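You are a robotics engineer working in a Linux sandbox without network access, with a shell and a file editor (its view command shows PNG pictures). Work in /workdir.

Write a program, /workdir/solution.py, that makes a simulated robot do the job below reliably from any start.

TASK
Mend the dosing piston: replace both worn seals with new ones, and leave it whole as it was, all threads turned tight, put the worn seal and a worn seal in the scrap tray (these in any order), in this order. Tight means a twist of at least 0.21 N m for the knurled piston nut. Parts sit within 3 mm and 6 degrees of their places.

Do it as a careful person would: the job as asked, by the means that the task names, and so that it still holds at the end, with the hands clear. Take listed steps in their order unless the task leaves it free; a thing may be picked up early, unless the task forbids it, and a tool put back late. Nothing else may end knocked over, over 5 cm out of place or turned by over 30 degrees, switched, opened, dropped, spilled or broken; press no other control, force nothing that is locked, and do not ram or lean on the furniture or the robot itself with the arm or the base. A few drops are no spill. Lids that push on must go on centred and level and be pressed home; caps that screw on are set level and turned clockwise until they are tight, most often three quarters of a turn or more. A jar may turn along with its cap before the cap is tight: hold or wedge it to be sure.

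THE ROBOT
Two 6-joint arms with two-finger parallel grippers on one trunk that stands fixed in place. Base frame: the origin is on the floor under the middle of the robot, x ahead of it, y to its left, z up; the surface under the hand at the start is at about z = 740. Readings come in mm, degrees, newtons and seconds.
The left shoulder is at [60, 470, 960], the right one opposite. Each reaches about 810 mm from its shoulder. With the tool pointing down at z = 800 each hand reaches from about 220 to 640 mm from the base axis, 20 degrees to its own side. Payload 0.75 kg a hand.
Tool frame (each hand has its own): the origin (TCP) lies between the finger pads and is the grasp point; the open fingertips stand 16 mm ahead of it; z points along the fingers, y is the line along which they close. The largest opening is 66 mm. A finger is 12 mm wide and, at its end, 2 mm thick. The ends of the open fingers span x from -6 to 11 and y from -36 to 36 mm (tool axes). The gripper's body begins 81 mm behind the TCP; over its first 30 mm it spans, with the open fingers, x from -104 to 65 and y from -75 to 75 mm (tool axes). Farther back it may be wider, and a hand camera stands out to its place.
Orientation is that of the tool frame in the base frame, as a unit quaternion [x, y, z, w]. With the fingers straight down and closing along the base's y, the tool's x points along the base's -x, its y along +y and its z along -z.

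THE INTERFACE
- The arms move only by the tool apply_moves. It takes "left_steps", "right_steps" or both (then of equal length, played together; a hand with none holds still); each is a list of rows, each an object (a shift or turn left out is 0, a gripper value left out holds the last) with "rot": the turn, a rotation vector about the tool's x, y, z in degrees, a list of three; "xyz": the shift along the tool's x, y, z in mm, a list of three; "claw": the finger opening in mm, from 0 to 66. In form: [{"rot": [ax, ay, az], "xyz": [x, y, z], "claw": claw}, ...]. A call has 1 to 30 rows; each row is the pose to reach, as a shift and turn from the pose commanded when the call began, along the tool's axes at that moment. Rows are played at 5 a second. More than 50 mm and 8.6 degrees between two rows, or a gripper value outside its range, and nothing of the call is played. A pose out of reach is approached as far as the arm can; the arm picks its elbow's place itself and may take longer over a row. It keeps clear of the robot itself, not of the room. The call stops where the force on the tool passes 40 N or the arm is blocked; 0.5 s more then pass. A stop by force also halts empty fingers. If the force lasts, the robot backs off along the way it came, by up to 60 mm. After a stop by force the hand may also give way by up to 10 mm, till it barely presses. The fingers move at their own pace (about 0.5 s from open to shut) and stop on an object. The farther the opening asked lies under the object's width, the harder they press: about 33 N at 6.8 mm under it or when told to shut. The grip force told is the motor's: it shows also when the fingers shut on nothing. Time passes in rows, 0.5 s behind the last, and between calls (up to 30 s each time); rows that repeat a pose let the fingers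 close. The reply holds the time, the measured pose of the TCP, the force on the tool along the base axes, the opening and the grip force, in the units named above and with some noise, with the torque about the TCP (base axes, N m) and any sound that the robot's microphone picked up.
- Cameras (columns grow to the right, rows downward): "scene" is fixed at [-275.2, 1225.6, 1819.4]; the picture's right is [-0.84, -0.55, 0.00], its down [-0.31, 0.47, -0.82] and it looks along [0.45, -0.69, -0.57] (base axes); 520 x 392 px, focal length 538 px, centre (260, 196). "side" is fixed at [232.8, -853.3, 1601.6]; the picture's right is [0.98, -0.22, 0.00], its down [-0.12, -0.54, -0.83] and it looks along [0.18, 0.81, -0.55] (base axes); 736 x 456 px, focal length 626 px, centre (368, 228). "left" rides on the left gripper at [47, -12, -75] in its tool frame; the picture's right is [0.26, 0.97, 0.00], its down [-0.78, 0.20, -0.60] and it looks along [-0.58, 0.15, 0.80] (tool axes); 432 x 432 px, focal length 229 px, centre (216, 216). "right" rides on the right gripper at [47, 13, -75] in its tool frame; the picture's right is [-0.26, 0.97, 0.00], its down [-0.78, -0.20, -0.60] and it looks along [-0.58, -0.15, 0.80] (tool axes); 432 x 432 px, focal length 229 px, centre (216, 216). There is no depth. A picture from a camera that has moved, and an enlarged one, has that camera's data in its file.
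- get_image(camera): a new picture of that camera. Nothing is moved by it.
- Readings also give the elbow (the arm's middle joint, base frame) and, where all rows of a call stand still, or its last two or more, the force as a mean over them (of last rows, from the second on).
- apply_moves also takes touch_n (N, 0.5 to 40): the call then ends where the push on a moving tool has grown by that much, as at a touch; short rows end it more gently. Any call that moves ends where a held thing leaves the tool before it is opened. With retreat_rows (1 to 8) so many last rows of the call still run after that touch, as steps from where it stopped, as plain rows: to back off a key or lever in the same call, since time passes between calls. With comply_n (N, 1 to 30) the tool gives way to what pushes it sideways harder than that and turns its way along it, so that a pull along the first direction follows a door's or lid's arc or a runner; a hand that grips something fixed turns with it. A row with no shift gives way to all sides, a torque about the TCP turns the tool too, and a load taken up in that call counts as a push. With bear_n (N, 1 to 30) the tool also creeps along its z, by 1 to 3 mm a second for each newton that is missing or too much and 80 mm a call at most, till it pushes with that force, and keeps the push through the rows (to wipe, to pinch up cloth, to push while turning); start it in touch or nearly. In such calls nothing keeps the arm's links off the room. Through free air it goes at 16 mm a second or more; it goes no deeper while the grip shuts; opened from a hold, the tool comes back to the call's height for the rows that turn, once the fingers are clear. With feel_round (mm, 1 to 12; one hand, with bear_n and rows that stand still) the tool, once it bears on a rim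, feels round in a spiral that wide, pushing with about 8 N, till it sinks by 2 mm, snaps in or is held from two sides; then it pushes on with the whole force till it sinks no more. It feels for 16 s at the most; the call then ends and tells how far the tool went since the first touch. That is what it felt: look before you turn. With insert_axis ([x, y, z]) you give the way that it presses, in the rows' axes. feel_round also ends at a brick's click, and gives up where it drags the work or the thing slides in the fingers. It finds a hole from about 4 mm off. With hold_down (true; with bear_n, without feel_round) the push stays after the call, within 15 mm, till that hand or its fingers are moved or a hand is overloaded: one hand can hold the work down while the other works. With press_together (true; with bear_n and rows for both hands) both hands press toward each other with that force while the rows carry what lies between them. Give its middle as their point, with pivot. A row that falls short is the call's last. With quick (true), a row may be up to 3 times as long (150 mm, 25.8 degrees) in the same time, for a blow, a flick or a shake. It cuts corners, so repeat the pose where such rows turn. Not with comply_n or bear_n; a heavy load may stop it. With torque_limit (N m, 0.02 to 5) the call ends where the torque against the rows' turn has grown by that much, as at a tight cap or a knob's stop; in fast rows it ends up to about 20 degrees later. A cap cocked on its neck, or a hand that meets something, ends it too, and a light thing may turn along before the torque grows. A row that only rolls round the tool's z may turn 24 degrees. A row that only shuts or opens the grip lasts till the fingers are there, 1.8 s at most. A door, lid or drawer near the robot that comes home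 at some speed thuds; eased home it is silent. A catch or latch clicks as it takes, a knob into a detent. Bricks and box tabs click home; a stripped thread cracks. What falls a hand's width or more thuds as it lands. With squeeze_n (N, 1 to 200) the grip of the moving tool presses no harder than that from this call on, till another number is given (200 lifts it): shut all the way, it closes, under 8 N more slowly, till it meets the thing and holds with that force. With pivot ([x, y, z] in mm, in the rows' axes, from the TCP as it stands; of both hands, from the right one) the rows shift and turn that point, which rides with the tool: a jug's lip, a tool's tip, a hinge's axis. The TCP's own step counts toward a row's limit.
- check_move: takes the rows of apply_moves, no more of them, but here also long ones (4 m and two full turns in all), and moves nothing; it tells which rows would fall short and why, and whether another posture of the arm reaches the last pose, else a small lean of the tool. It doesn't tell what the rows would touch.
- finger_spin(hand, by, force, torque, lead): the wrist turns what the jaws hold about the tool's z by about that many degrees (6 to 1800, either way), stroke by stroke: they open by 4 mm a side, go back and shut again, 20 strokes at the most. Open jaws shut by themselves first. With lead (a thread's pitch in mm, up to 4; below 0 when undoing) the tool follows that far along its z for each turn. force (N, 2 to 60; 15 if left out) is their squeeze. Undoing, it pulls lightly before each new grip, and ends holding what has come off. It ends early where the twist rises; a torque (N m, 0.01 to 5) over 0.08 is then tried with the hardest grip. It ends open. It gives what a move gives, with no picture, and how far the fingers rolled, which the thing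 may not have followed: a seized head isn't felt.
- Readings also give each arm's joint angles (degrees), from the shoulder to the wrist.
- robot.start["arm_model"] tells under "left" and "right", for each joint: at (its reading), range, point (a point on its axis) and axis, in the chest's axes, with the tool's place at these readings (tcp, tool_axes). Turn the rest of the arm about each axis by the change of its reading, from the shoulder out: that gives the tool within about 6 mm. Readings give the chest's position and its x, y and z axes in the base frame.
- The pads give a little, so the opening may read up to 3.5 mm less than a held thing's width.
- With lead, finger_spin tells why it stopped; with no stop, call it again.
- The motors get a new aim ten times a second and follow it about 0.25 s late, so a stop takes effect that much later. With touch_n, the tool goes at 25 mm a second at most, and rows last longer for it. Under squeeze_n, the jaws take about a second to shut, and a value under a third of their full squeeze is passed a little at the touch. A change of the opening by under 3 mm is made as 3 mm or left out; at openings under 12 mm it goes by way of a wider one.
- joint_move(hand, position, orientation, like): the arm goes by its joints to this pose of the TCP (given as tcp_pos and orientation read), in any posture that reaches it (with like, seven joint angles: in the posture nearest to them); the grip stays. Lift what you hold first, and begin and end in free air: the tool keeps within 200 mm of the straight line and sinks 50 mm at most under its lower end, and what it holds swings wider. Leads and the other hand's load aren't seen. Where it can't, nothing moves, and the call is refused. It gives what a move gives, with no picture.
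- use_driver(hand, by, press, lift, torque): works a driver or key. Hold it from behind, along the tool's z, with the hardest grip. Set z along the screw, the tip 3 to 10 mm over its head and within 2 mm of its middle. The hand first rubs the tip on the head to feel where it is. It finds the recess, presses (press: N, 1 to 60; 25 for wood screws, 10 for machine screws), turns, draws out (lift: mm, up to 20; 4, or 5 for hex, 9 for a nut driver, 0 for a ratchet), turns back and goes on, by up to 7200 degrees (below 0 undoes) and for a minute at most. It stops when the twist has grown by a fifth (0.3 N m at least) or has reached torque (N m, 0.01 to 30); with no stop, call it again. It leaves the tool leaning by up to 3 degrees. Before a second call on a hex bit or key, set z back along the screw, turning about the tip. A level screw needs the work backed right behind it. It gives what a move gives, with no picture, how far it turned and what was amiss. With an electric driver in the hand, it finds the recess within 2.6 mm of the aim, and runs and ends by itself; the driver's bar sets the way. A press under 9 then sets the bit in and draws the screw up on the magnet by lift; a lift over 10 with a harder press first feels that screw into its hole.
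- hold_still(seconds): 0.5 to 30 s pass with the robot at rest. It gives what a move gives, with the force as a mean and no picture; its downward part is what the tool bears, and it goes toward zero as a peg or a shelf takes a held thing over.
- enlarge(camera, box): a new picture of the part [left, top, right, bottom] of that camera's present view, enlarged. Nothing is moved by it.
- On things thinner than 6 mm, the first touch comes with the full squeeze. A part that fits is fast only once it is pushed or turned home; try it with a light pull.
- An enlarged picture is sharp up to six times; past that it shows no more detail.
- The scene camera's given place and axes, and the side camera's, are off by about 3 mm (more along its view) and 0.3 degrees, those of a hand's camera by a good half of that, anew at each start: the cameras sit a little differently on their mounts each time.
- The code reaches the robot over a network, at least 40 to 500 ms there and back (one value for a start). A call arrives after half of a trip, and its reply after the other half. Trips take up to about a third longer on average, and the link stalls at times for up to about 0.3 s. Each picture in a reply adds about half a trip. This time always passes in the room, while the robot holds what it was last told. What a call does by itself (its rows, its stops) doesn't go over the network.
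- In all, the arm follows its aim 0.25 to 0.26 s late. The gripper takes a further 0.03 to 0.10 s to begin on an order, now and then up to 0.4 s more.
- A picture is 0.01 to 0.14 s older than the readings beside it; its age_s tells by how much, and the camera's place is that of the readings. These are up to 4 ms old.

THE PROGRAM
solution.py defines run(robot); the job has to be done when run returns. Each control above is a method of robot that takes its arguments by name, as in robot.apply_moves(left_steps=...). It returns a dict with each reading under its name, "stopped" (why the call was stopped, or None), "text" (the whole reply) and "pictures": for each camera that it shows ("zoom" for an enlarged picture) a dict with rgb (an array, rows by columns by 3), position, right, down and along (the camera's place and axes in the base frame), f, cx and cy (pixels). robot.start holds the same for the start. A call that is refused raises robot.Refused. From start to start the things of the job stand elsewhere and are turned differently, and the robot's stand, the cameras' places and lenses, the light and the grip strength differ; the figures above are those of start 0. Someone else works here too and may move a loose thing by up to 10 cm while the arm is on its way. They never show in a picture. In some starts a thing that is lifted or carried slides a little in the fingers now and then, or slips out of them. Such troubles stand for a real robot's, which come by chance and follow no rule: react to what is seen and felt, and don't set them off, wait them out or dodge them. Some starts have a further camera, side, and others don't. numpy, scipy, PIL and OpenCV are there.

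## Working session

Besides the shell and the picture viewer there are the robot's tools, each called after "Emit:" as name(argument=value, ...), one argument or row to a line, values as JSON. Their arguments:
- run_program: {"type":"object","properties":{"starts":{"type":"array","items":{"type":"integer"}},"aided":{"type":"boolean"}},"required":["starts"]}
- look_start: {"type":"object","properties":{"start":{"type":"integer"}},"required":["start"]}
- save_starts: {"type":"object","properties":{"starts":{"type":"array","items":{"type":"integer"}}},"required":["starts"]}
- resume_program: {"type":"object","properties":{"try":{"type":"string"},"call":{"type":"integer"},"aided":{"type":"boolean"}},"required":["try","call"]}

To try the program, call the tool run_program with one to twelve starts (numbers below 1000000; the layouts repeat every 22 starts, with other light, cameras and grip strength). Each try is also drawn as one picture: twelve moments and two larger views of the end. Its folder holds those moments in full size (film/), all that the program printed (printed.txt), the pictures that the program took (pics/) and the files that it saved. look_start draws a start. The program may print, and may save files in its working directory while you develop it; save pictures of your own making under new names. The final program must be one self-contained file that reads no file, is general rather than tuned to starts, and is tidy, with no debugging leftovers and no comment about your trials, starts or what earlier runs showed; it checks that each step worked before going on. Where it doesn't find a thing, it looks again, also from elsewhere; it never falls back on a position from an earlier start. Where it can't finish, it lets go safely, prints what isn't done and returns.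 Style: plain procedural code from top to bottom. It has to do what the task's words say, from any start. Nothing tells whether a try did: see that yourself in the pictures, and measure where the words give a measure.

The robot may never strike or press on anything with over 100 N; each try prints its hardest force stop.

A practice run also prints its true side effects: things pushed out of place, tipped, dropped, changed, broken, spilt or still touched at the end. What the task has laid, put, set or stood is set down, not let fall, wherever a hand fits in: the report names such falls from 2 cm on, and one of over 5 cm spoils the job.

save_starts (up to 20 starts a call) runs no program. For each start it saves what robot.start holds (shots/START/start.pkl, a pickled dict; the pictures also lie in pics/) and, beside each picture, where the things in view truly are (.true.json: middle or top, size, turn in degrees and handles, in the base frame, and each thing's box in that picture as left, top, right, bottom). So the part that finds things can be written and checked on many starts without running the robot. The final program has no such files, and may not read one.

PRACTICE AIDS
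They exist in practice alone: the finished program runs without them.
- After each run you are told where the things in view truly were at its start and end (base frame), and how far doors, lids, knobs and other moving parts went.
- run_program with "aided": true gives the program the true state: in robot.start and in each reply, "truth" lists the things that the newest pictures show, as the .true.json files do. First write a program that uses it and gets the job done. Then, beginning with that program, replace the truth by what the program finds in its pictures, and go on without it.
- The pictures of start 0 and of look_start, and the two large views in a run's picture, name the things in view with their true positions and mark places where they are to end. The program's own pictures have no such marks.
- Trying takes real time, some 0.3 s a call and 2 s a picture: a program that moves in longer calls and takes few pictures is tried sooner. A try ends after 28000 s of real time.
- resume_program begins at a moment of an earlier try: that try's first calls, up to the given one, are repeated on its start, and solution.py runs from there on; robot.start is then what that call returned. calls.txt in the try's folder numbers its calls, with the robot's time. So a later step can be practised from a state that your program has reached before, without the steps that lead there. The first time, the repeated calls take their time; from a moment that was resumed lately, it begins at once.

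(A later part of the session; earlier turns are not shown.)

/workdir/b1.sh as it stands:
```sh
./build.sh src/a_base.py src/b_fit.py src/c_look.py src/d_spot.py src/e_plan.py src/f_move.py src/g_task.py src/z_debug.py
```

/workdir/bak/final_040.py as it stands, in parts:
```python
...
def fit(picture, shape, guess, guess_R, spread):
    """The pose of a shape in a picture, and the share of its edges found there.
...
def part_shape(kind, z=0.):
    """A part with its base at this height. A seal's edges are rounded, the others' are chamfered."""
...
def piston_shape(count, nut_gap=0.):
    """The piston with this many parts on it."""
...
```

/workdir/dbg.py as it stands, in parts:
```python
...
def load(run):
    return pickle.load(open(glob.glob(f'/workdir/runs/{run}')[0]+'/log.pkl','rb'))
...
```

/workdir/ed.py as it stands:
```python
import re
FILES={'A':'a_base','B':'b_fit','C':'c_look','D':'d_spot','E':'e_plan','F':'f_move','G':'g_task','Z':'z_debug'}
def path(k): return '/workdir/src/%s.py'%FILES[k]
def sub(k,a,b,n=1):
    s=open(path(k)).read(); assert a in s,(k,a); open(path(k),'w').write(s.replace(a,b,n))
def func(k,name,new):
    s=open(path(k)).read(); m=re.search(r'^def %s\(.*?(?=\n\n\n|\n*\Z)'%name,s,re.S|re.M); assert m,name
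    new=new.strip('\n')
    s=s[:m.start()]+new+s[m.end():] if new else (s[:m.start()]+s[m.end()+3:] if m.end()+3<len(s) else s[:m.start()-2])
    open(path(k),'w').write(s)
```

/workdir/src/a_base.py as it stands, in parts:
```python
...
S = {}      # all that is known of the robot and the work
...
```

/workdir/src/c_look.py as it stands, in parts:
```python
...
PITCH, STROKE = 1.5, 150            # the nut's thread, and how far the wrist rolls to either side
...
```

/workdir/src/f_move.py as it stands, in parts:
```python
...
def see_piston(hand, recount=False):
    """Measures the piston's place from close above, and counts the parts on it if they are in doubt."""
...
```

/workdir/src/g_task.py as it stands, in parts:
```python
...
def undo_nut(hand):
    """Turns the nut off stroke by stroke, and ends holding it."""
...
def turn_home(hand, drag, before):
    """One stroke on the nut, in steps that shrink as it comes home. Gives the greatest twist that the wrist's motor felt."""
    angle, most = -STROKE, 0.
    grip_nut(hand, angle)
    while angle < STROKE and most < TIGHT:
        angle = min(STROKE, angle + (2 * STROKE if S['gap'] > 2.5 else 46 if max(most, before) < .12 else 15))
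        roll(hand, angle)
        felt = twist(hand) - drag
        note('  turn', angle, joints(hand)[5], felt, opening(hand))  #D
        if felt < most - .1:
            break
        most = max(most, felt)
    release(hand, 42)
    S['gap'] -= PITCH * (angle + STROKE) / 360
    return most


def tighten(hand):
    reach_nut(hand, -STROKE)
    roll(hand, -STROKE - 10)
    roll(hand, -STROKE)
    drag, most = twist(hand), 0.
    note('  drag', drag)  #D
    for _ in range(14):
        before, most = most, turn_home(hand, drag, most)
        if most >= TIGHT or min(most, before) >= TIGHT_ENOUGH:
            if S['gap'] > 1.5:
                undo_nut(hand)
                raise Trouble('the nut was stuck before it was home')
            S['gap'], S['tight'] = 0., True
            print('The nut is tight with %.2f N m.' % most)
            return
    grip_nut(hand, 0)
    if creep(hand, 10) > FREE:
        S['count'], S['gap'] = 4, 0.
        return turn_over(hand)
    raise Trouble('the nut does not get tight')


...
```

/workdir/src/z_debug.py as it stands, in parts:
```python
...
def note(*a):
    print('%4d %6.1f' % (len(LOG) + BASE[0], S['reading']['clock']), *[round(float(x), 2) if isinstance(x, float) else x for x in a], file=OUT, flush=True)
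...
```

View /workdir/v/n409.png

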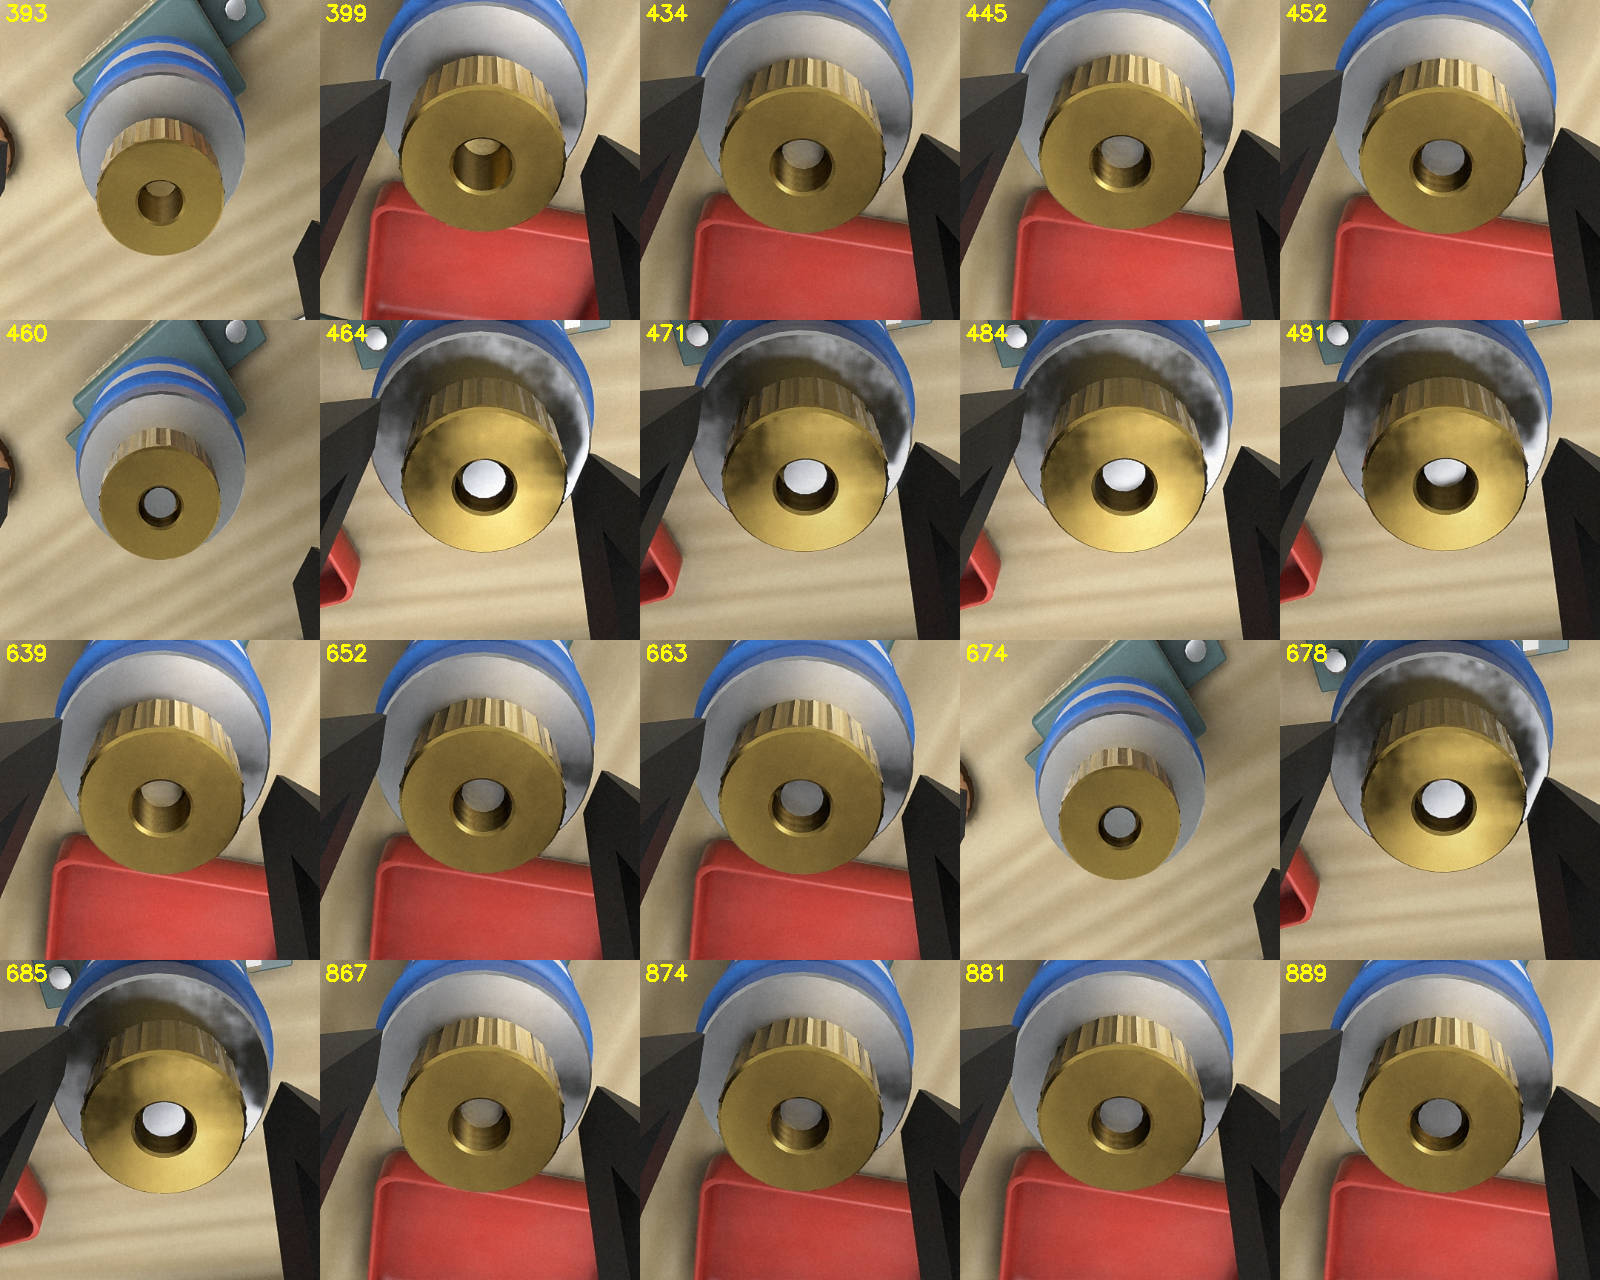

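```bash
cd /workdir && cat > an37.py <<'E'
import sys,json,glob,os,numpy as np,cv2
sys.path.insert(0,'bak')
import final_040 as M
np.set_printoptions(precision=2,suppress=True,linewidth=200)
run=sys.argv[1]
calls=[l.split() for l in open(f'runs/{run}/calls.txt')]
pc=[int(c[0]) for c in calls if c[3] in('enlarge','get_image')]
files=sorted([f for f in glob.glob(f'runs/{run}/pics/*.png') if not os.path.basename(f).startswith('000')],key=lambda f:int(os.path.basename(f).split('_')[0]))
F=dict(zip(pc,files))
P=np.array([float(a) for a in sys.argv[3].split(',')])
for i in [int(a) for a in sys.argv[2].split(',')]:
    pic={k:(np.array(v) if isinstance(v,list) else v) for k,v in json.load(open(F[i][:-3]+'json')).items()}
    pic['rgb']=cv2.imread(F[i])[:,:,::-1].copy()
    best=max((M.fit(pic,M.piston_shape(5,g),P,np.eye(3),[25,25,14,7,7,0]) for g in (0,3,6,9)),key=lambda r:r[2])
    gs=np.arange(-1,10.1,1.)
    r=[M.fit(pic,M.piston_shape(5,g),best[0],best[1],[3,3,4,3,3,0]) for g in gs]
    q=np.array([x[2] for x in r]); k=q.argmax()
    n=M.fit(pic,M.part_shape('nut'),r[k][0]+r[k][1][:,2]*(49+gs[k]),r[k][1],[4,4,4,2,2,0])
    print(i,'gap',gs[k],q,'piston',r[k][0],'nut rel',(n[0]-r[k][0])@r[k][1]-[0,0,49],round(n[2],2))
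E
python3 an37.py 040_start409 23,27,393,399,434,445,452,460,464,613,652,663,674,832,874,881,889 392,63,815
```

```text
23 gap 0.0 [0.71 0.77 0.71 0.6  0.55 0.46 0.52 0.49 0.44 0.44 0.42 0.36] piston [387.98  51.98 818.33] nut rel [-0.06  0.06  0.18] 0.68
27 gap 0.0 [0.67 0.8  0.67 0.58 0.54 0.58 0.58 0.59 0.59 0.45 0.45 0.47] piston [390.63  53.59 818.3 ] nut rel [0.06 0.01 0.1 ] 0.8
393 gap 9.0 [0.44 0.4  0.48 0.48 0.51 0.55 0.57 0.6  0.62 0.62 0.65 0.6 ] piston [388.62  51.5  817.98] nut rel [-0.16  0.05  9.13] 0.75
399 gap 9.0 [0.32 0.34 0.36 0.51 0.55 0.58 0.62 0.56 0.67 0.66 0.67 0.63] piston [391.13  52.02 818.12] nut rel [-0.1  -0.    8.89] 0.81
434 gap 3.0 [0.47 0.58 0.62 0.64 0.64 0.61 0.6  0.56 0.56 0.53 0.57 0.57] piston [389.87  53.35 818.68] nut rel [ 0.14 -0.49  3.51] 0.77
445 gap 1.0 [0.58 0.61 0.64 0.62 0.63 0.6  0.56 0.55 0.57 0.53 0.36 0.35] piston [390.06  53.37 819.55] nut rel [ 0.13 -0.37  1.41] 0.78
452 gap 1.0 [0.62 0.63 0.65 0.59 0.56 0.53 0.53 0.54 0.52 0.37 0.37 0.35] piston [390.84  51.4  818.96] nut rel [-0.15  0.05  0.89] 0.76
460 gap 0.0 [0.51 0.62 0.58 0.57 0.55 0.44 0.5  0.46 0.48 0.4  0.39 0.39] piston [388.59  51.81 818.06] nut rel [-0.24  0.08  0.37] 0.68
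464 gap 0.0 [0.63 0.69 0.64 0.58 0.6  0.59 0.57 0.57 0.51 0.44 0.36 0.35] piston [390.59  55.31 818.34] nut rel [ 0.05 -0.22  0.06] 0.82
613 gap 9.0 [0.44 0.39 0.46 0.49 0.51 0.55 0.57 0.6  0.62 0.55 0.64 0.62] piston [388.46  53.05 818.31] nut rel [ 0.02 -0.18  8.74] 0.75
652 gap 1.0 [0.58 0.62 0.64 0.63 0.6  0.55 0.55 0.53 0.51 0.5  0.57 0.41] piston [390.12  53.53 819.43] nut rel [ 0.11 -0.46  1.51] 0.78
663 gap 1.0 [0.62 0.62 0.66 0.6  0.54 0.52 0.54 0.56 0.53 0.49 0.39 0.37] piston [390.9   52.19 819.09] nut rel [-0.11  0.05  0.87] 0.77
674 gap 0.0 [0.48 0.63 0.6  0.56 0.55 0.45 0.43 0.47 0.45 0.45 0.38 0.38] piston [388.36  51.77 817.98] nut rel [-0.25  0.09  0.42] 0.69
832 gap 9.0 [0.44 0.39 0.47 0.47 0.52 0.55 0.57 0.61 0.55 0.63 0.63 0.63] piston [388.43  52.87 818.34] nut rel [ 0.03 -0.15  8.73] 0.76
874 gap 2.0 [0.59 0.63 0.6  0.66 0.62 0.6  0.55 0.56 0.56 0.41 0.36 0.37] piston [390.94  51.43 819.42] nut rel [-0.15  0.13  1.77] 0.79
881 gap 1.0 [0.62 0.65 0.66 0.61 0.57 0.54 0.53 0.55 0.58 0.43 0.42 0.33] piston [391.1   51.98 818.8 ] nut rel [-0.14  0.07  0.83] 0.78
889 gap 0.0 [0.62 0.62 0.54 0.55 0.52 0.5  0.46 0.44 0.39 0.41 0.41 0.4 ] piston [389.97  53.71 817.98] nut rel [ 0.14 -0.56  0.46] 0.77
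```

```bash
cd /workdir && for r in runs/036_* runs/039_* runs/041_*; do echo -n "$r: "; grep -E "  nut |drag" $r/log.txt | awk '/drag/{f=1} f' | grep '  nut ' | sed -E 's/.*nut \[ *[-0-9.]+ +[-0-9.]+ +([-0-9.]+) *\].*/\1/' | tr '\n' ' '; echo; done
```

```text
runs/036_start300: 7.79 6.61 5.46 4.23 2.77 1.47 0.35 
runs/036_start301: 8.14 6.67 5.25 4.07 2.82 1.71 0.39 
runs/036_start302: 8.54 7. 5.32 4.51 3.42 1.83 0.24 
runs/036_start303: 7.85 6.66 5.53 3.99 2.87 1.7 0.46 -0.72 
runs/036_start304: 8.77 7.47 6.09 5.39 3.79 2.34 1.12 
runs/036_start305: 8.02 6.5 5.04 3.72 2.62 1.27 0.11 
runs/036_start306: 8.08 6.5 5.25 4.01 2.9 1.92 0.76 
runs/036_start307: 8.19 6.72 5.38 4.37 2.9 1.85 0.56 -0.41 
runs/036_start308: 6.61 5.38 4.22 3.88 1.94 -0.56 -0.66 
runs/036_start309: 8.42 6.94 5.84 4.18 3.19 2.24 0.47 
runs/036_start310: 9.83 8.69 7.35 6.06 4.82 3.58 2.27 1.46 
runs/036_start311: 7.89 6.66 5.48 4.07 2.66 1.66 0.53 
runs/039_start312: 7.95 6.98 5.55 4.35 3.09 1.83 0.53 
runs/039_start313: 8.57 7.23 5.97 4.68 3.61 2.56 1.19 0.17 
runs/039_start314: 8.31 7.25 5.89 4.68 3.28 2.15 0.84 0.28 
runs/039_start315: 
runs/039_start316: 6.25 4.95 3.98 2.32 1.19 0.18 -1.15 -1.99 
runs/039_start317: 7.78 6.42 5.07 3.85 2.24 1.23 -0.39 
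runs/039_start318: 8.33 6.98 5.71 4.37 3.29 2.12 0.75 
runs/039_start319: 8.06 6.59 5.33 4.14 2.89 1.93 0.82 
runs/039_start320: 6. 4.91 3.87 2.67 1.3 0.1 -1.27 
runs/039_start321: 7.85 6.6 5.14 4. 2.42 1.44 0.24 
runs/041_start409: 8.3 7.42 6.23 4.68 3.18 2.1 0.77 
```

```bash
cd /workdir && for r in runs/036_* runs/039_* runs/041_*; do echo -n "${r:5}: "; grep -E "  turn " $r/log.txt | tail -9 | awk '{printf "%d/%.2f ", $4,$6}'; echo; done; grep -h "The nut is tight" runs/0[2-4]*/printed.txt | sort | uniq -c | tail -12; grep -l -i "crack" runs/*/log.txt runs/*/printed.txt | head
```

```text
036_start300: 150/0.05 -104/0.04 -58/0.03 -12/0.04 34/0.04 80/0.25 95/0.27 110/0.32 125/0.42 
036_start301: -104/-0.04 -58/-0.04 -12/-0.01 34/0.14 49/0.13 64/0.20 79/0.23 94/0.25 109/0.41 
036_start302: 126/0.06 150/0.05 -104/0.07 -58/0.07 -12/0.22 3/0.22 18/0.24 33/0.32 48/0.39 
036_start303: -58/-0.04 -12/0.00 34/-0.02 80/-0.03 126/0.24 141/0.33 150/0.31 -135/0.33 -120/0.39 
036_start304: -104/0.05 -58/0.07 -12/0.07 34/0.22 49/0.21 64/0.25 79/0.29 94/0.31 109/0.42 
036_start305: -104/-0.03 -58/-0.01 -12/0.01 34/0.17 49/0.19 64/0.22 79/0.29 94/0.32 109/0.42 
036_start306: 150/-0.01 -104/0.01 -58/0.03 -12/0.07 34/0.04 80/0.22 95/0.25 110/0.32 125/0.39 
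036_start307: -58/-0.00 -12/-0.00 34/0.18 49/0.21 64/0.21 79/0.30 94/0.15 -135/0.34 -120/0.37 
036_start308: 126/0.03 150/0.03 -104/0.05 -58/0.02 -12/0.04 34/0.12 80/0.27 95/0.27 110/0.35 
036_start309: -104/0.03 -58/0.06 -12/0.03 34/0.19 49/0.21 64/0.25 79/0.30 94/0.35 109/0.40 
036_start310: 150/-0.01 -104/0.04 -58/0.00 -12/-0.02 34/-0.07 -104/0.21 -89/0.21 -74/0.27 -59/0.38 
036_start311: -104/0.02 -58/0.10 -12/0.05 34/0.20 49/0.22 64/0.27 79/0.29 94/0.32 109/0.40 
039_start312: 150/0.01 -104/0.07 -58/0.06 -12/0.04 34/0.05 80/0.29 95/0.30 110/0.34 125/0.36 
039_start313: -12/0.01 34/0.04 80/0.25 95/0.32 110/0.35 125/0.06 -135/0.19 -120/0.33 -105/0.45 
039_start314: -104/0.01 -58/0.04 -12/0.05 34/0.17 49/0.22 64/0.07 -135/0.24 -120/0.27 -105/0.36 
039_start315: 
039_start316: -104/-0.01 -58/0.01 -12/-0.00 34/0.10 80/0.21 95/0.30 110/0.30 125/-0.01 -135/0.39 
039_start317: 150/-0.00 -104/0.06 -58/0.05 -12/0.00 34/0.02 80/0.25 95/0.25 110/0.23 125/0.35 
039_start318: -104/0.07 -58/0.05 -12/0.01 34/0.04 80/0.24 95/0.27 110/0.29 125/0.32 140/0.43 
039_start319: 150/0.05 -104/0.09 -58/0.03 -12/0.04 34/0.04 80/0.26 95/0.21 110/0.21 125/0.37 
039_start320: 150/0.03 -104/0.02 -58/0.04 -12/0.05 34/0.17 49/0.20 64/0.19 79/0.32 94/0.35 
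039_start321: -104/0.04 -58/0.03 -12/0.02 34/0.16 49/0.16 64/0.21 79/0.24 94/0.31 109/0.44 
041_start409: -104/0.05 -58/0.03 -12/0.01 34/0.17 49/0.18 64/0.22 79/0.28 94/0.29 109/0.35 
      5 The nut is tight with 0.38 N m.
     10 The nut is tight with 0.39 N m.
      4 The nut is tight with 0.40 N m.
      3 The nut is tight with 0.41 N m.
      7 The nut is tight with 0.42 N m.
      1 The nut is tight with 0.43 N m.
      4 The nut is tight with 0.44 N m.
      1 The nut is tight with 0.45 N m.
      1 The nut is tight with 0.46 N m.
      1 The nut is tight with 0.51 N m.
      1 The nut is tight with 0.52 N m.
      1 The nut is tight with 0.59 N m.
```

```bash
cd /workdir && mkdir -p bak/src_041 && cp src/* bak/src_041/ && python3 - <<'E'
from ed import *
sub('G', "angle = min(STROKE, angle + (2 * STROKE if S['gap'] > 2.5 else 46 if max(most, before) < .12 else 15))",
         "angle = min(STROKE, angle + (46 if max(most, before) < .12 else 15))")
sub('G', "        if felt < most - .1:\n", "        if most > .15 and felt < most - .1:\n")
sub('G', "in steps that shrink as it comes home. Gives", "in steps that shrink as it comes home, till it is tight or the fingers slip.\n\n    Gives")
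sub('G', """            if S['gap'] > 1.5:
                undo_nut(hand)
""", """            if S['gap'] > 1.5:
                see_piston(hand, recount=True)
            if S['gap'] > 1.5:
                undo_nut(hand)
""")
sub('G', "def tighten(hand):\n", "def tighten(hand):\n    \"\"\"Turns the nut home. One that is tight but stands high, by a second look too, is taken off again.\"\"\"\n")
E
grep -n "def turn_home" -A50 src/g_task.py; bash b1.sh; cat summ.sh
```

```text
215:def turn_home(hand, drag, before):
216-    """One stroke on the nut, in steps that shrink as it comes home, till it is tight or the fingers slip.
217-
218-    Gives the greatest twist that the wrist's motor felt."""
219-    angle, most = -STROKE, 0.
220-    grip_nut(hand, angle)
221-    while angle < STROKE and most < TIGHT:
222-        angle = min(STROKE, angle + (46 if max(most, before) < .12 else 15))
223-        roll(hand, angle)
224-        felt = twist(hand) - drag
225-        note('  turn', angle, joints(hand)[5], felt, opening(hand))  #D
226-        if most > .15 and felt < most - .1:
227-            break
228-        most = max(most, felt)
229-    release(hand, 42)
230-    S['gap'] -= PITCH * (angle + STROKE) / 360
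231-    return most
232-
233-
234-def tighten(hand):
235-    """Turns the nut home. One that is tight but stands high, by a second look too, is taken off again."""
236-    reach_nut(hand, -STROKE)
237-    roll(hand, -STROKE - 10)
238-    roll(hand, -STROKE)
239-    drag, most = twist(hand), 0.
240-    note('  drag', drag)  #D
241-    for _ in range(14):
242-        before, most = most, turn_home(hand, drag, most)
243-        if most >= TIGHT or min(most, before) >= TIGHT_ENOUGH:
244-            if S['gap'] > 1.5:
245-                see_piston(hand, recount=True)
246-            if S['gap'] > 1.5:
247-                undo_nut(hand)
248-                raise Trouble('the nut was stuck before it was home')
249-            S['gap'], S['tight'] = 0., True
250-            print('The nut is tight with %.2f N m.' % most)
251-            return
252-    grip_nut(hand, 0)
253-    if creep(hand, 10) > FREE:
254-        S['count'], S['gap'] = 4, 0.
255-        return turn_over(hand)
256-    raise Trouble('the nut does not get tight')
257-
258-
259-# ---------------------------------------------------------------- the stack
260-
261-def take_off(hand):
262-    """Lifts the top part off the piston."""
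263-    see_piston(hand)
264-    kind, seat = WORN_STACK[S['count'] - 1], SEATS[S['count'] - 1]
265-    grip = min(piston_grips(kind)[hand], key=lean_of)
#!/bin/bash
# one-line-per-event summary of a run
for d in runs/$1_start*; do echo "== $d $(grep END $d/log.txt | cut -c1-50)"; grep -B2 "TROUBLE\|STOPPED\|HEARD" $d/log.txt | grep -v "^--\|leaflet\|  tray [0-9]\|spotted" | sed 's/  */ /g' | cut -c1-125 | head -${2:-20}; done
```

```bash
cd /workdir && python3 - <<'E'
from ed import *
sub('G', """            if S['gap'] > 1.5:
                see_piston(hand, recount=True)
""", """            note('  FORCED RECOUNT', S['gap']); S['gap'] = 2.  #D
            if S['gap'] > 1.5:
                see_piston(hand, recount=True)
""")
E
bash b1.sh
```

```text
(no output)
```

Emit:
run_program(
  starts=[411,412,413,414,415,416,417,418,419,420,421,431],
  aided=true,
)

```text
start 411: the program ran to its end; ended at 992 s after 596 calls; force stops 0; side effects: none; picture: runs/042_start411/film.png
truly, at the start (base frame, mm): new seal middle [519.0, 169.0, 745.0], turned 56.0 degrees; guide ring middle [442.0, 113.0, 834.0], turned -90.0 degrees; new seal middle [519.0, 35.0, 745.0], turned 26.0 degrees; follower plate middle [442.0, 113.0, 858.0], turned -90.0 degrees; knurled piston nut middle [442.0, 113.0, 872.0], turned -90.0 degrees; worn seal middle [442.0, 113.0, 820.0], turned -90.0 degrees; worn seal middle [442.0, 113.0, 847.0], turned -90.0 degrees; scrap top [340.0, 225.0, 744.0], turned -116.0 degrees; white spares box left front ear middle [330.0, -165.0, 741.0], turned to -0.0 degrees (shut 90.0, open 0.0); scrap tray middle [340.0, 225.0, 754.0], turned -116.0 degrees; white spares box left side middle [422.0, -165.0, 741.0], turned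 to -0.0 degrees (shut 90.0, open 0.0); coil plug middle [377.0, 393.0, 754.0], turned -90.0 degrees; bronze silencer middle [454.0, 417.0, 770.0], turned -90.0 degrees; pressure gauge middle [510.0, 417.0, 778.0], turned -90.0 degrees; knurled coil nut middle [312.0, 393.0, 748.0], turned 90.0 degrees; white spares box left back ear middle [514.0, -166.0, 741.0], turned to 0.0 degrees (shut 90.0, open 0.0)
truly, at the end (base frame, mm): new seal middle [442.0, 112.0, 847.0], turned -56.0 degrees; guide ring middle [442.0, 113.0, 834.0], turned -92.0 degrees; new seal middle [442.0, 112.0, 820.0], turned 173.0 degrees; follower plate middle [442.0, 113.0, 858.0], turned -94.0 degrees; knurled piston nut middle [442.0, 112.0, 872.0], turned -103.0 degrees; worn seal middle [317.0, 235.0, 749.0], turned -99.0 degrees; worn seal middle [366.0, 211.0, 749.0], turned -68.0 degrees; scrap top [342.0, 222.0, 744.0], turned -117.0 degrees; knurled coil nut middle [312.0, 453.0, 748.0], turned 90.0 degrees; knurled coil nut middle [312.0, 513.0, 748.0], turned 90.0 degrees; seal tin middle [322.0, -483.0, 750.0], turned -78.0 degrees; knurled coil nut middle [312.0, 393.0, 748.0], turned 90.0 degrees; coil plug middle [377.0, 453.0, 754.0], turned -90.0 degrees; coil plug middle [377.0, 513.0, 754.0], turned -90.0 degrees; coil plug middle [377.0, 393.0, 754.0], turned -90.0 degrees; white spares box right front ear middle [330.0, -380.0, 741.0], turned to -0.0 degrees (shut 90.0, open 0.0)
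truly, parts that move: white spares box left front ear turns from 90 (shut) to 0 (open) degrees: -0 at the start, -0 to -0 on the way, -0 at the end; white spares box left side turns from 90 (shut) to 0 (open) degrees: -0 at the start, -0 to -0 on the way, -0 at the end; white spares box left back ear turns from 90 (shut) to 0 (open) degrees: 0 at the start, 0 to 0 on the way, 0 at the end; white spares box right front ear turns from 90 (shut) to 0 (open) degrees: -0 at the start, -0 to -0 on the way, -0 at the end; white spares box front wall turns from 90 (shut) to 0 (open) degrees: -0 at the start, -0 to -0 on the way, -0 at the end; white spares box wall top turns from 90 (shut) to 0 (open) degrees: -0 at the start, -0 to -0 on the way, -0 at the end; white spares box inner wall turns from 90 (shut) to 0 (open) degrees: -0 at the start, -0 to -0 on the way, -0 at the end; white spares box left lid wing turns from 90 (shut) to 0 (open) degrees: 0 at the start, 0 to 0 on the way, 0 at the end
The nut is tight with 0.38 N m.
The piston is mended and the worn seals are in the scrap tray.

start 412: the program ran to its end; ended at 844 s after 624 calls; force stops 0; side effects: none; picture: runs/042_start412/film.png
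truly, at the start (base frame, mm): new seal middle [297.0, -35.0, 745.0], turned 140.0 degrees; guide ring middle [442.0, 13.0, 834.0], turned -90.0 degrees; new seal middle [483.0, -130.0, 745.0], turned 101.0 degrees; follower plate middle [442.0, 13.0, 858.0], turned -90.0 degrees; knurled piston nut middle [442.0, 13.0, 872.0], turned -90.0 degrees; worn seal middle [442.0, 13.0, 820.0], turned -90.0 degrees; worn seal middle [442.0, 13.0, 847.0], turned -90.0 degrees; scrap top [445.0, 146.0, 744.0], turned -78.0 degrees; scrap tray middle [445.0, 146.0, 754.0], turned -78.0 degrees; coil plug middle [377.0, 293.0, 754.0], turned -90.0 degrees; knurled coil nut middle [312.0, 293.0, 748.0], turned 90.0 degrees; bronze silencer middle [454.0, 317.0, 770.0], turned -90.0 degrees; white spares box left front ear middle [330.0, -265.0, 741.0], turned to -0.0 degrees (shut 90.0, open 0.0); pressure gauge middle [510.0, 317.0, 778.0], turned -90.0 degrees; coil plug middle [377.0, 353.0, 754.0], turned -90.0 degrees; white spares box left side middle [422.0, -265.0, 741.0], turned to -0.0 degrees (shut 90.0, open 0.0)
truly, at the end (base frame, mm): new seal middle [442.0, 12.0, 847.0], turned -163.0 degrees; guide ring middle [442.0, 13.0, 834.0], turned -90.0 degrees; new seal middle [442.0, 12.0, 820.0], turned 54.0 degrees; follower plate middle [443.0, 12.0, 858.0], turned -92.0 degrees; knurled piston nut middle [442.0, 12.0, 871.0], turned -52.0 degrees; worn seal middle [418.0, 135.0, 749.0], turned -173.0 degrees; worn seal middle [469.0, 146.0, 749.0], turned -49.0 degrees; scrap top [446.0, 143.0, 744.0], turned -78.0 degrees; white spares box right front ear middle [330.0, -480.0, 741.0], turned to -0.0 degrees (shut 90.0, open 0.0); knurled coil nut middle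 [312.0, 413.0, 748.0], turned 90.0 degrees; seal tin middle [322.0, -583.0, 750.0], turned -78.0 degrees; white spares box inner wall middle [273.0, -372.0, 741.0], turned to -0.0 degrees (shut 90.0, open 0.0); white spares box wall top middle [301.0, -372.0, 741.0], turned to -0.0 degrees (shut 90.0, open 0.0); white spares box front wall middle [330.0, -372.0, 741.0], turned to -0.0 degrees (shut 90.0, open 0.0); coil plug middle [377.0, 413.0, 754.0], turned -90.0 degrees; knurled coil nut middle [312.0, 353.0, 748.0], turned 90.0 degrees
truly, parts that move: white spares box left front ear turns from 90 (shut) to 0 (open) degrees: -0 at the start, -0 to -0 on the way, -0 at the end; white spares box left side turns from 90 (shut) to 0 (open) degrees: -0 at the start, -0 to -0 on the way, -0 at the end; white spares box right front ear turns from 90 (shut) to 0 (open) degrees: -0 at the start, -0 to -0 on the way, -0 at the end; white spares box inner wall turns from 90 (shut) to 0 (open) degrees: -0 at the start, -0 to -0 on the way, -0 at the end; white spares box left back ear turns from 90 (shut) to 0 (open) degrees: 0 at the start, 0 to 0 on the way, 0 at the end; white spares box wall top turns from 90 (shut) to 0 (open) degrees: -0 at the start, -0 to -0 on the way, -0 at the end; white spares box front wall turns from 90 (shut) to 0 (open) degrees: -0 at the start, -0 to -0 on the way, -0 at the end; white spares box right side turns from 90 (shut) to 0 (open) degrees: -0 at the start, -0 to -0 on the way, -0 at the end
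The nut is tight with 0.45 N m.
The piston is mended and the worn seals are in the scrap tray.

start 413: the program ran to its end; ended at 853 s after 579 calls; force stops 0; side effects: none; picture: runs/042_start413/film.png
truly, at the start (base frame, mm): new seal middle [442.0, -18.0, 745.0], turned 173.0 degrees; guide ring middle [492.0, 163.0, 834.0], turned -90.0 degrees; new seal middle [571.0, 96.0, 745.0], turned -57.0 degrees; follower plate middle [492.0, 163.0, 858.0], turned -90.0 degrees; knurled piston nut middle [492.0, 163.0, 872.0], turned -90.0 degrees; worn seal middle [492.0, 163.0, 820.0], turned -90.0 degrees; worn seal middle [492.0, 163.0, 847.0], turned -90.0 degrees; scrap top [529.0, 278.0, 744.0], turned -121.0 degrees; white spares box left front ear middle [380.0, -115.0, 741.0], turned to -0.0 degrees (shut 90.0, open 0.0); white spares box left side middle [472.0, -115.0, 741.0], turned to -0.0 degrees (shut 90.0, open 0.0); white spares box wall top middle [351.0, -222.0, 741.0], turned to -0.0 degrees (shut 90.0, open 0.0); white spares box front wall middle [380.0, -222.0, 741.0], turned to -0.0 degrees (shut 90.0, open 0.0); white spares box inner wall middle [323.0, -222.0, 741.0], turned to -0.0 degrees (shut 90.0, open 0.0); white spares box middle [472.0, -222.0, 741.0], turned -90.0 degrees; white spares box left back ear middle [564.0, -116.0, 741.0], turned to 0.0 degrees (shut 90.0, open 0.0); white spares box right front ear middle [380.0, -330.0, 741.0], turned to -0.0 degrees (shut 90.0, open 0.0)
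truly, at the end (base frame, mm): new seal middle [492.0, 163.0, 847.0], turned -174.0 degrees; guide ring middle [492.0, 162.0, 834.0], turned -110.0 degrees; new seal middle [492.0, 162.0, 820.0], turned -77.0 degrees; follower plate middle [492.0, 163.0, 858.0], turned -97.0 degrees; knurled piston nut middle [492.0, 162.0, 872.0], turned -1.0 degrees; worn seal middle [510.0, 292.0, 749.0], turned -75.0 degrees; worn seal middle [557.0, 263.0, 749.0], turned -66.0 degrees; scrap top [530.0, 277.0, 744.0], turned -121.0 degrees; knurled coil nut middle [362.0, 443.0, 748.0], turned 90.0 degrees; knurled coil nut middle [362.0, 503.0, 748.0], turned 90.0 degrees; seal tin middle [372.0, -433.0, 750.0], turned -78.0 degrees; knurled coil nut middle [362.0, 563.0, 748.0], turned 90.0 degrees; coil plug middle [427.0, 443.0, 754.0], turned -90.0 degrees; coil plug middle [427.0, 503.0, 754.0], turned -90.0 degrees; coil plug middle [427.0, 563.0, 754.0], turned -90.0 degrees; white spares box right front ear middle [380.0, -330.0, 741.0], turned to -0.0 degrees (shut 90.0, open 0.0)
truly, parts that move: white spares box left front ear turns from 90 (shut) to 0 (open) degrees: -0 at the start, -0 to -0 on the way, -0 at the end; white spares box left side turns from 90 (shut) to 0 (open) degrees: -0 at the start, -0 to -0 on the way, -0 at the end; white spares box wall top turns from 90 (shut) to 0 (open) degrees: -0 at the start, -0 to -0 on the way, -0 at the end; white spares box front wall turns from 90 (shut) to 0 (open) degrees: -0 at the start, -0 to -0 on the way, -0 at the end; white spares box inner wall turns from 90 (shut) to 0 (open) degrees: -0 at the start, -0 to -0 on the way, -0 at the end; white spares box left back ear turns from 90 (shut) to 0 (open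) degrees: 0 at the start, 0 to 0 on the way, 0 at the end; white spares box right front ear turns from 90 (shut) to 0 (open) degrees: -0 at the start, -0 to -0 on the way, -0 at the end; white spares box left lid wing turns from 90 (shut) to 0 (open) degrees: 0 at the start, 0 to 0 on the way, 0 at the end
Trouble: the guide ring slipped out of the fingers. Taking stock again.
The nut is tight with 0.36 N m.
The piston is mended and the worn seals are in the scrap tray.

start 414: the program ran to its end; ended at 931 s after 627 calls; force stops 0; side effects: none; picture: runs/042_start414/film.png
truly, at the start (base frame, mm): new seal middle [449.0, 129.0, 745.0], turned -55.0 degrees; guide ring middle [442.0, 13.0, 834.0], turned -90.0 degrees; new seal middle [509.0, -140.0, 745.0], turned -39.0 degrees; follower plate middle [442.0, 13.0, 858.0], turned -90.0 degrees; knurled piston nut middle [442.0, 13.0, 872.0], turned -90.0 degrees; worn seal middle [442.0, 13.0, 820.0], turned -90.0 degrees; worn seal middle [442.0, 13.0, 847.0], turned -90.0 degrees; scrap top [378.0, -144.0, 744.0], turned 76.0 degrees; scrap tray middle [378.0, -144.0, 754.0], turned 76.0 degrees; white spares box left front ear middle [330.0, -265.0, 741.0], turned to -0.0 degrees (shut 90.0, open 0.0); white spares box left side middle [422.0, -265.0, 741.0], turned to -0.0 degrees (shut 90.0, open 0.0); white spares box left back ear middle [514.0, -265.0, 741.0], turned to 0.0 degrees (shut 90.0, open 0.0); coil plug middle [377.0, 293.0, 754.0], turned -90.0 degrees; knurled coil nut middle [312.0, 293.0, 748.0], turned 90.0 degrees; white spares box front wall middle [330.0, -372.0, 741.0], turned to -0.0 degrees (shut 90.0, open 0.0); white spares box middle [422.0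, -372.0, 741.0], turned -90.0 degrees
truly, at the end (base frame, mm): new seal middle [442.0, 13.0, 847.0], turned -68.0 degrees; guide ring middle [442.0, 12.0, 834.0], turned -90.0 degrees; new seal middle [442.0, 13.0, 820.0], turned -46.0 degrees; follower plate middle [443.0, 12.0, 858.0], turned -53.0 degrees; knurled piston nut middle [442.0, 13.0, 871.0], turned -123.0 degrees; worn seal middle [352.0, -139.0, 749.0], turned -144.0 degrees; worn seal middle [405.0, -152.0, 749.0], turned -169.0 degrees; scrap top [381.0, -144.0, 744.0], turned 76.0 degrees; knurled coil nut middle [312.0, 413.0, 748.0], turned 90.0 degrees; white spares box right front ear middle [330.0, -479.0, 741.0], turned to -0.0 degrees (shut 90.0, open 0.0); coil plug middle [377.0, 413.0, 754.0], turned -90.0 degrees; seal tin middle [322.0, -582.0, 750.0], turned -78.0 degrees; white spares box inner wall middle [273.0, -372.0, 741.0], turned to -0.0 degrees (shut 90.0, open 0.0); knurled coil nut middle [312.0, 353.0, 748.0], turned 90.0 degrees; white spares box wall top middle [301.0, -372.0, 741.0], turned to -0.0 degrees (shut 90.0, open 0.0); white spares box front wall middle [330.0, -372.0, 741.0], turned to -0.0 degrees (shut 90.0, open 0.0)
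truly, parts that move: white spares box left front ear turns from 90 (shut) to 0 (open) degrees: -0 at the start, -0 to -0 on the way, -0 at the end; white spares box left side turns from 90 (shut) to 0 (open) degrees: -0 at the start, -0 to -0 on the way, -0 at the end; white spares box left back ear turns from 90 (shut) to 0 (open) degrees: 0 at the start, 0 to 0 on the way, 0 at the end; white spares box front wall turns from 90 (shut) to 0 (open) degrees: -0 at the start, -0 to -0 on the way, -0 at the end; white spares box right front ear turns from 90 (shut) to 0 (open) degrees: -0 at the start, -0 to -0 on the way, -0 at the end; white spares box wall top turns from 90 (shut) to 0 (open) degrees: -0 at the start, -0 to -0 on the way, -0 at the end; white spares box inner wall turns from 90 (shut) to 0 (open) degrees: -0 at the start, -0 to -0 on the way, -0 at the end; white spares box right side turns from 90 (shut) to 0 (open) degrees: -0 at the start, -0 to -0 on the way, -0 at the end
Trouble: the guide ring is not where it was. Taking stock again.
The nut is tight with 0.37 N m.
The piston is mended and the worn seals are in the scrap tray.

start 415: the program ran to its end; ended at 753 s after 601 calls; force stops 0; side effects: none; picture: runs/042_start415/film.png
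truly, at the start (base frame, mm): new seal middle [528.0, 32.0, 745.0], turned 67.0 degrees; guide ring middle [492.0, 213.0, 834.0], turned -90.0 degrees; new seal middle [585.0, 143.0, 745.0], turned -121.0 degrees; follower plate middle [492.0, 213.0, 858.0], turned -90.0 degrees; knurled piston nut middle [492.0, 213.0, 872.0], turned -90.0 degrees; worn seal middle [492.0, 213.0, 820.0], turned -90.0 degrees; worn seal middle [492.0, 213.0, 847.0], turned -90.0 degrees; scrap top [358.0, 276.0, 744.0], turned 60.0 degrees; white spares box left front ear middle [380.0, -65.0, 741.0], turned to -0.0 degrees (shut 90.0, open 0.0); white spares box left side middle [472.0, -65.0, 741.0], turned to -0.0 degrees (shut 90.0, open 0.0); white spares box wall top middle [351.0, -172.0, 741.0], turned to -0.0 degrees (shut 90.0, open 0.0); white spares box inner wall middle [323.0, -172.0, 741.0], turned to -0.0 degrees (shut 90.0, open 0.0); white spares box front wall middle [380.0, -172.0, 741.0], turned to -0.0 degrees (shut 90.0, open 0.0); white spares box middle [472.0, -172.0, 741.0], turned -90.0 degrees; white spares box left back ear middle [564.0, -66.0, 741.0], turned to 0.0 degrees (shut 90.0, open 0.0); scrap tray middle [358.0, 276.0, 754.0], turned 60.0 degrees
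truly, at the end (base frame, mm): new seal middle [492.0, 212.0, 820.0], turned 77.0 degrees; guide ring middle [492.0, 213.0, 834.0], turned -93.0 degrees; new seal middle [492.0, 212.0, 847.0], turned -134.0 degrees; follower plate middle [491.0, 212.0, 858.0], turned -99.0 degrees; knurled piston nut middle [492.0, 212.0, 871.0], turned -60.0 degrees; worn seal middle [386.0, 267.0, 749.0], turned -120.0 degrees; worn seal middle [336.0, 293.0, 749.0], turned -92.0 degrees; scrap top [364.0, 280.0, 744.0], turned 60.0 degrees; knurled coil nut middle [362.0, 493.0, 748.0], turned 90.0 degrees; knurled coil nut middle [362.0, 553.0, 748.0], turned 90.0 degrees; seal tin middle [372.0, -383.0, 750.0], turned -78.0 degrees; coil plug middle [427.0, 493.0, 754.0], turned -90.0 degrees; knurled coil nut middle [362.0, 613.0, 748.0], turned 90.0 degrees; coil plug middle [427.0, 553.0, 754.0], turned -90.0 degrees; coil plug middle [427.0, 613.0, 754.0], turned -90.0 degrees; bronze silencer middle [504.0, 517.0, 770.0], turned -90.0 degrees
truly, parts that move: white spares box left front ear turns from 90 (shut) to 0 (open) degrees: -0 at the start, -0 to -0 on the way, -0 at the end; white spares box left side turns from 90 (shut) to 0 (open) degrees: -0 at the start, -0 to -0 on the way, -0 at the end; white spares box wall top turns from 90 (shut) to 0 (open) degrees: -0 at the start, -0 to -0 on the way, -0 at the end; white spares box inner wall turns from 90 (shut) to 0 (open) degrees: -0 at the start, -0 to -0 on the way, -0 at the end; white spares box front wall turns from 90 (shut) to 0 (open) degrees: -0 at the start, -0 to -0 on the way, -0 at the end; white spares box left back ear turns from 90 (shut) to 0 (open) degrees: 0 at the start, 0 to 0 on the way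, 0 at the end; white spares box right front ear turns from 90 (shut) to 0 (open) degrees: -0 at the start, -0 to -0 on the way, -0 at the end; white spares box left lid wing turns from 90 (shut) to 0 (open) degrees: 0 at the start, 0 to 0 on the way, 0 at the end
The nut is tight with 0.44 N m.
The piston is mended and the worn seals are in the scrap tray.

start 416: the program ran to its end; ended at 1851 s after 1104 calls; force stops 0; side effects: none; picture: runs/042_start416/film.png
truly, at the start (base frame, mm): new seal middle [275.0, 129.0, 745.0], turned -109.0 degrees; guide ring middle [442.0, 113.0, 834.0], turned -90.0 degrees; new seal middle [458.0, -6.0, 745.0], turned -84.0 degrees; follower plate middle [442.0, 113.0, 858.0], turned -90.0 degrees; knurled piston nut middle [442.0, 113.0, 872.0], turned -90.0 degrees; worn seal middle [442.0, 113.0, 820.0], turned -90.0 degrees; worn seal middle [442.0, 113.0, 847.0], turned -90.0 degrees; scrap top [450.0, 254.0, 744.0], turned -87.0 degrees; white spares box left front ear middle [330.0, -165.0, 741.0], turned to -0.0 degrees (shut 90.0, open 0.0); white spares box left side middle [422.0, -165.0, 741.0], turned to -0.0 degrees (shut 90.0, open 0.0); bronze silencer middle [454.0, 417.0, 770.0], turned -90.0 degrees; white spares box left back ear middle [514.0, -166.0, 741.0], turned to 0.0 degrees (shut 90.0, open 0.0); coil plug middle [377.0, 393.0, 754.0], turned -90.0 degrees; pressure gauge middle [510.0, 417.0, 778.0], turned -90.0 degrees; knurled coil nut middle [312.0, 393.0, 748.0], turned 90.0 degrees; coil plug middle [377.0, 453.0, 754.0], turned -90.0 degrees
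truly, at the end (base frame, mm): new seal middle [442.0, 112.0, 847.0], turned -101.0 degrees; guide ring middle [442.0, 113.0, 834.0], turned -93.0 degrees; new seal middle [443.0, 113.0, 820.0], turned -100.0 degrees; follower plate middle [442.0, 113.0, 858.0], turned -94.0 degrees; knurled piston nut middle [442.0, 112.0, 872.0], turned 64.0 degrees; worn seal middle [422.0, 253.0, 749.0], turned 144.0 degrees; worn seal middle [476.0, 255.0, 749.0], turned -102.0 degrees; scrap top [452.0, 253.0, 744.0], turned -87.0 degrees; seal tin middle [322.0, -483.0, 750.0], turned -78.0 degrees; knurled coil nut middle [312.0, 453.0, 748.0], turned 90.0 degrees; knurled coil nut middle [312.0, 513.0, 748.0], turned 90.0 degrees; knurled coil nut middle [312.0, 393.0, 748.0], turned 90.0 degrees; coil plug middle [377.0, 453.0, 754.0], turned -90.0 degrees; coil plug middle [377.0, 513.0, 754.0], turned -90.0 degrees; coil plug middle [377.0, 393.0, 754.0], turned -90.0 degrees; white spares box right front ear middle [330.0, -380.0, 741.0], turned to -0.0 degrees (shut 90.0, open 0.0)
truly, parts that move: white spares box left front ear turns from 90 (shut) to 0 (open) degrees: -0 at the start, -0 to -0 on the way, -0 at the end; white spares box left side turns from 90 (shut) to 0 (open) degrees: -0 at the start, -0 to -0 on the way, -0 at the end; white spares box left back ear turns from 90 (shut) to 0 (open) degrees: 0 at the start, 0 to 0 on the way, 0 at the end; white spares box right front ear turns from 90 (shut) to 0 (open) degrees: -0 at the start, -0 to -0 on the way, -0 at the end; white spares box front wall turns from 90 (shut) to 0 (open) degrees: -0 at the start, -0 to -0 on the way, -0 at the end; white spares box wall top turns from 90 (shut) to 0 (open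) degrees: -0 at the start, -0 to -0 on the way, -0 at the end; white spares box inner wall turns from 90 (shut) to 0 (open) degrees: -0 at the start, -0 to -0 on the way, -0 at the end; white spares box back wall turns from 90 (shut) to 0 (open) degrees: -0 at the start, -0 to -0 on the way, -0 at the end
Trouble: the nut slipped out of the fingers. Taking stock again.
Trouble: the nut was stuck before it was home. Taking stock again.
Trouble: the nut slipped out of the fingers. Taking stock again.
Trouble: the nut was stuck before it was home. Taking stock again.
The nut is tight with 0.35 N m.
The piston is mended and the worn seals are in the scrap tray.

start 417: the program ran to its end; ended at 881 s after 590 calls; force stops 0; side effects: none; picture: runs/042_start417/film.png
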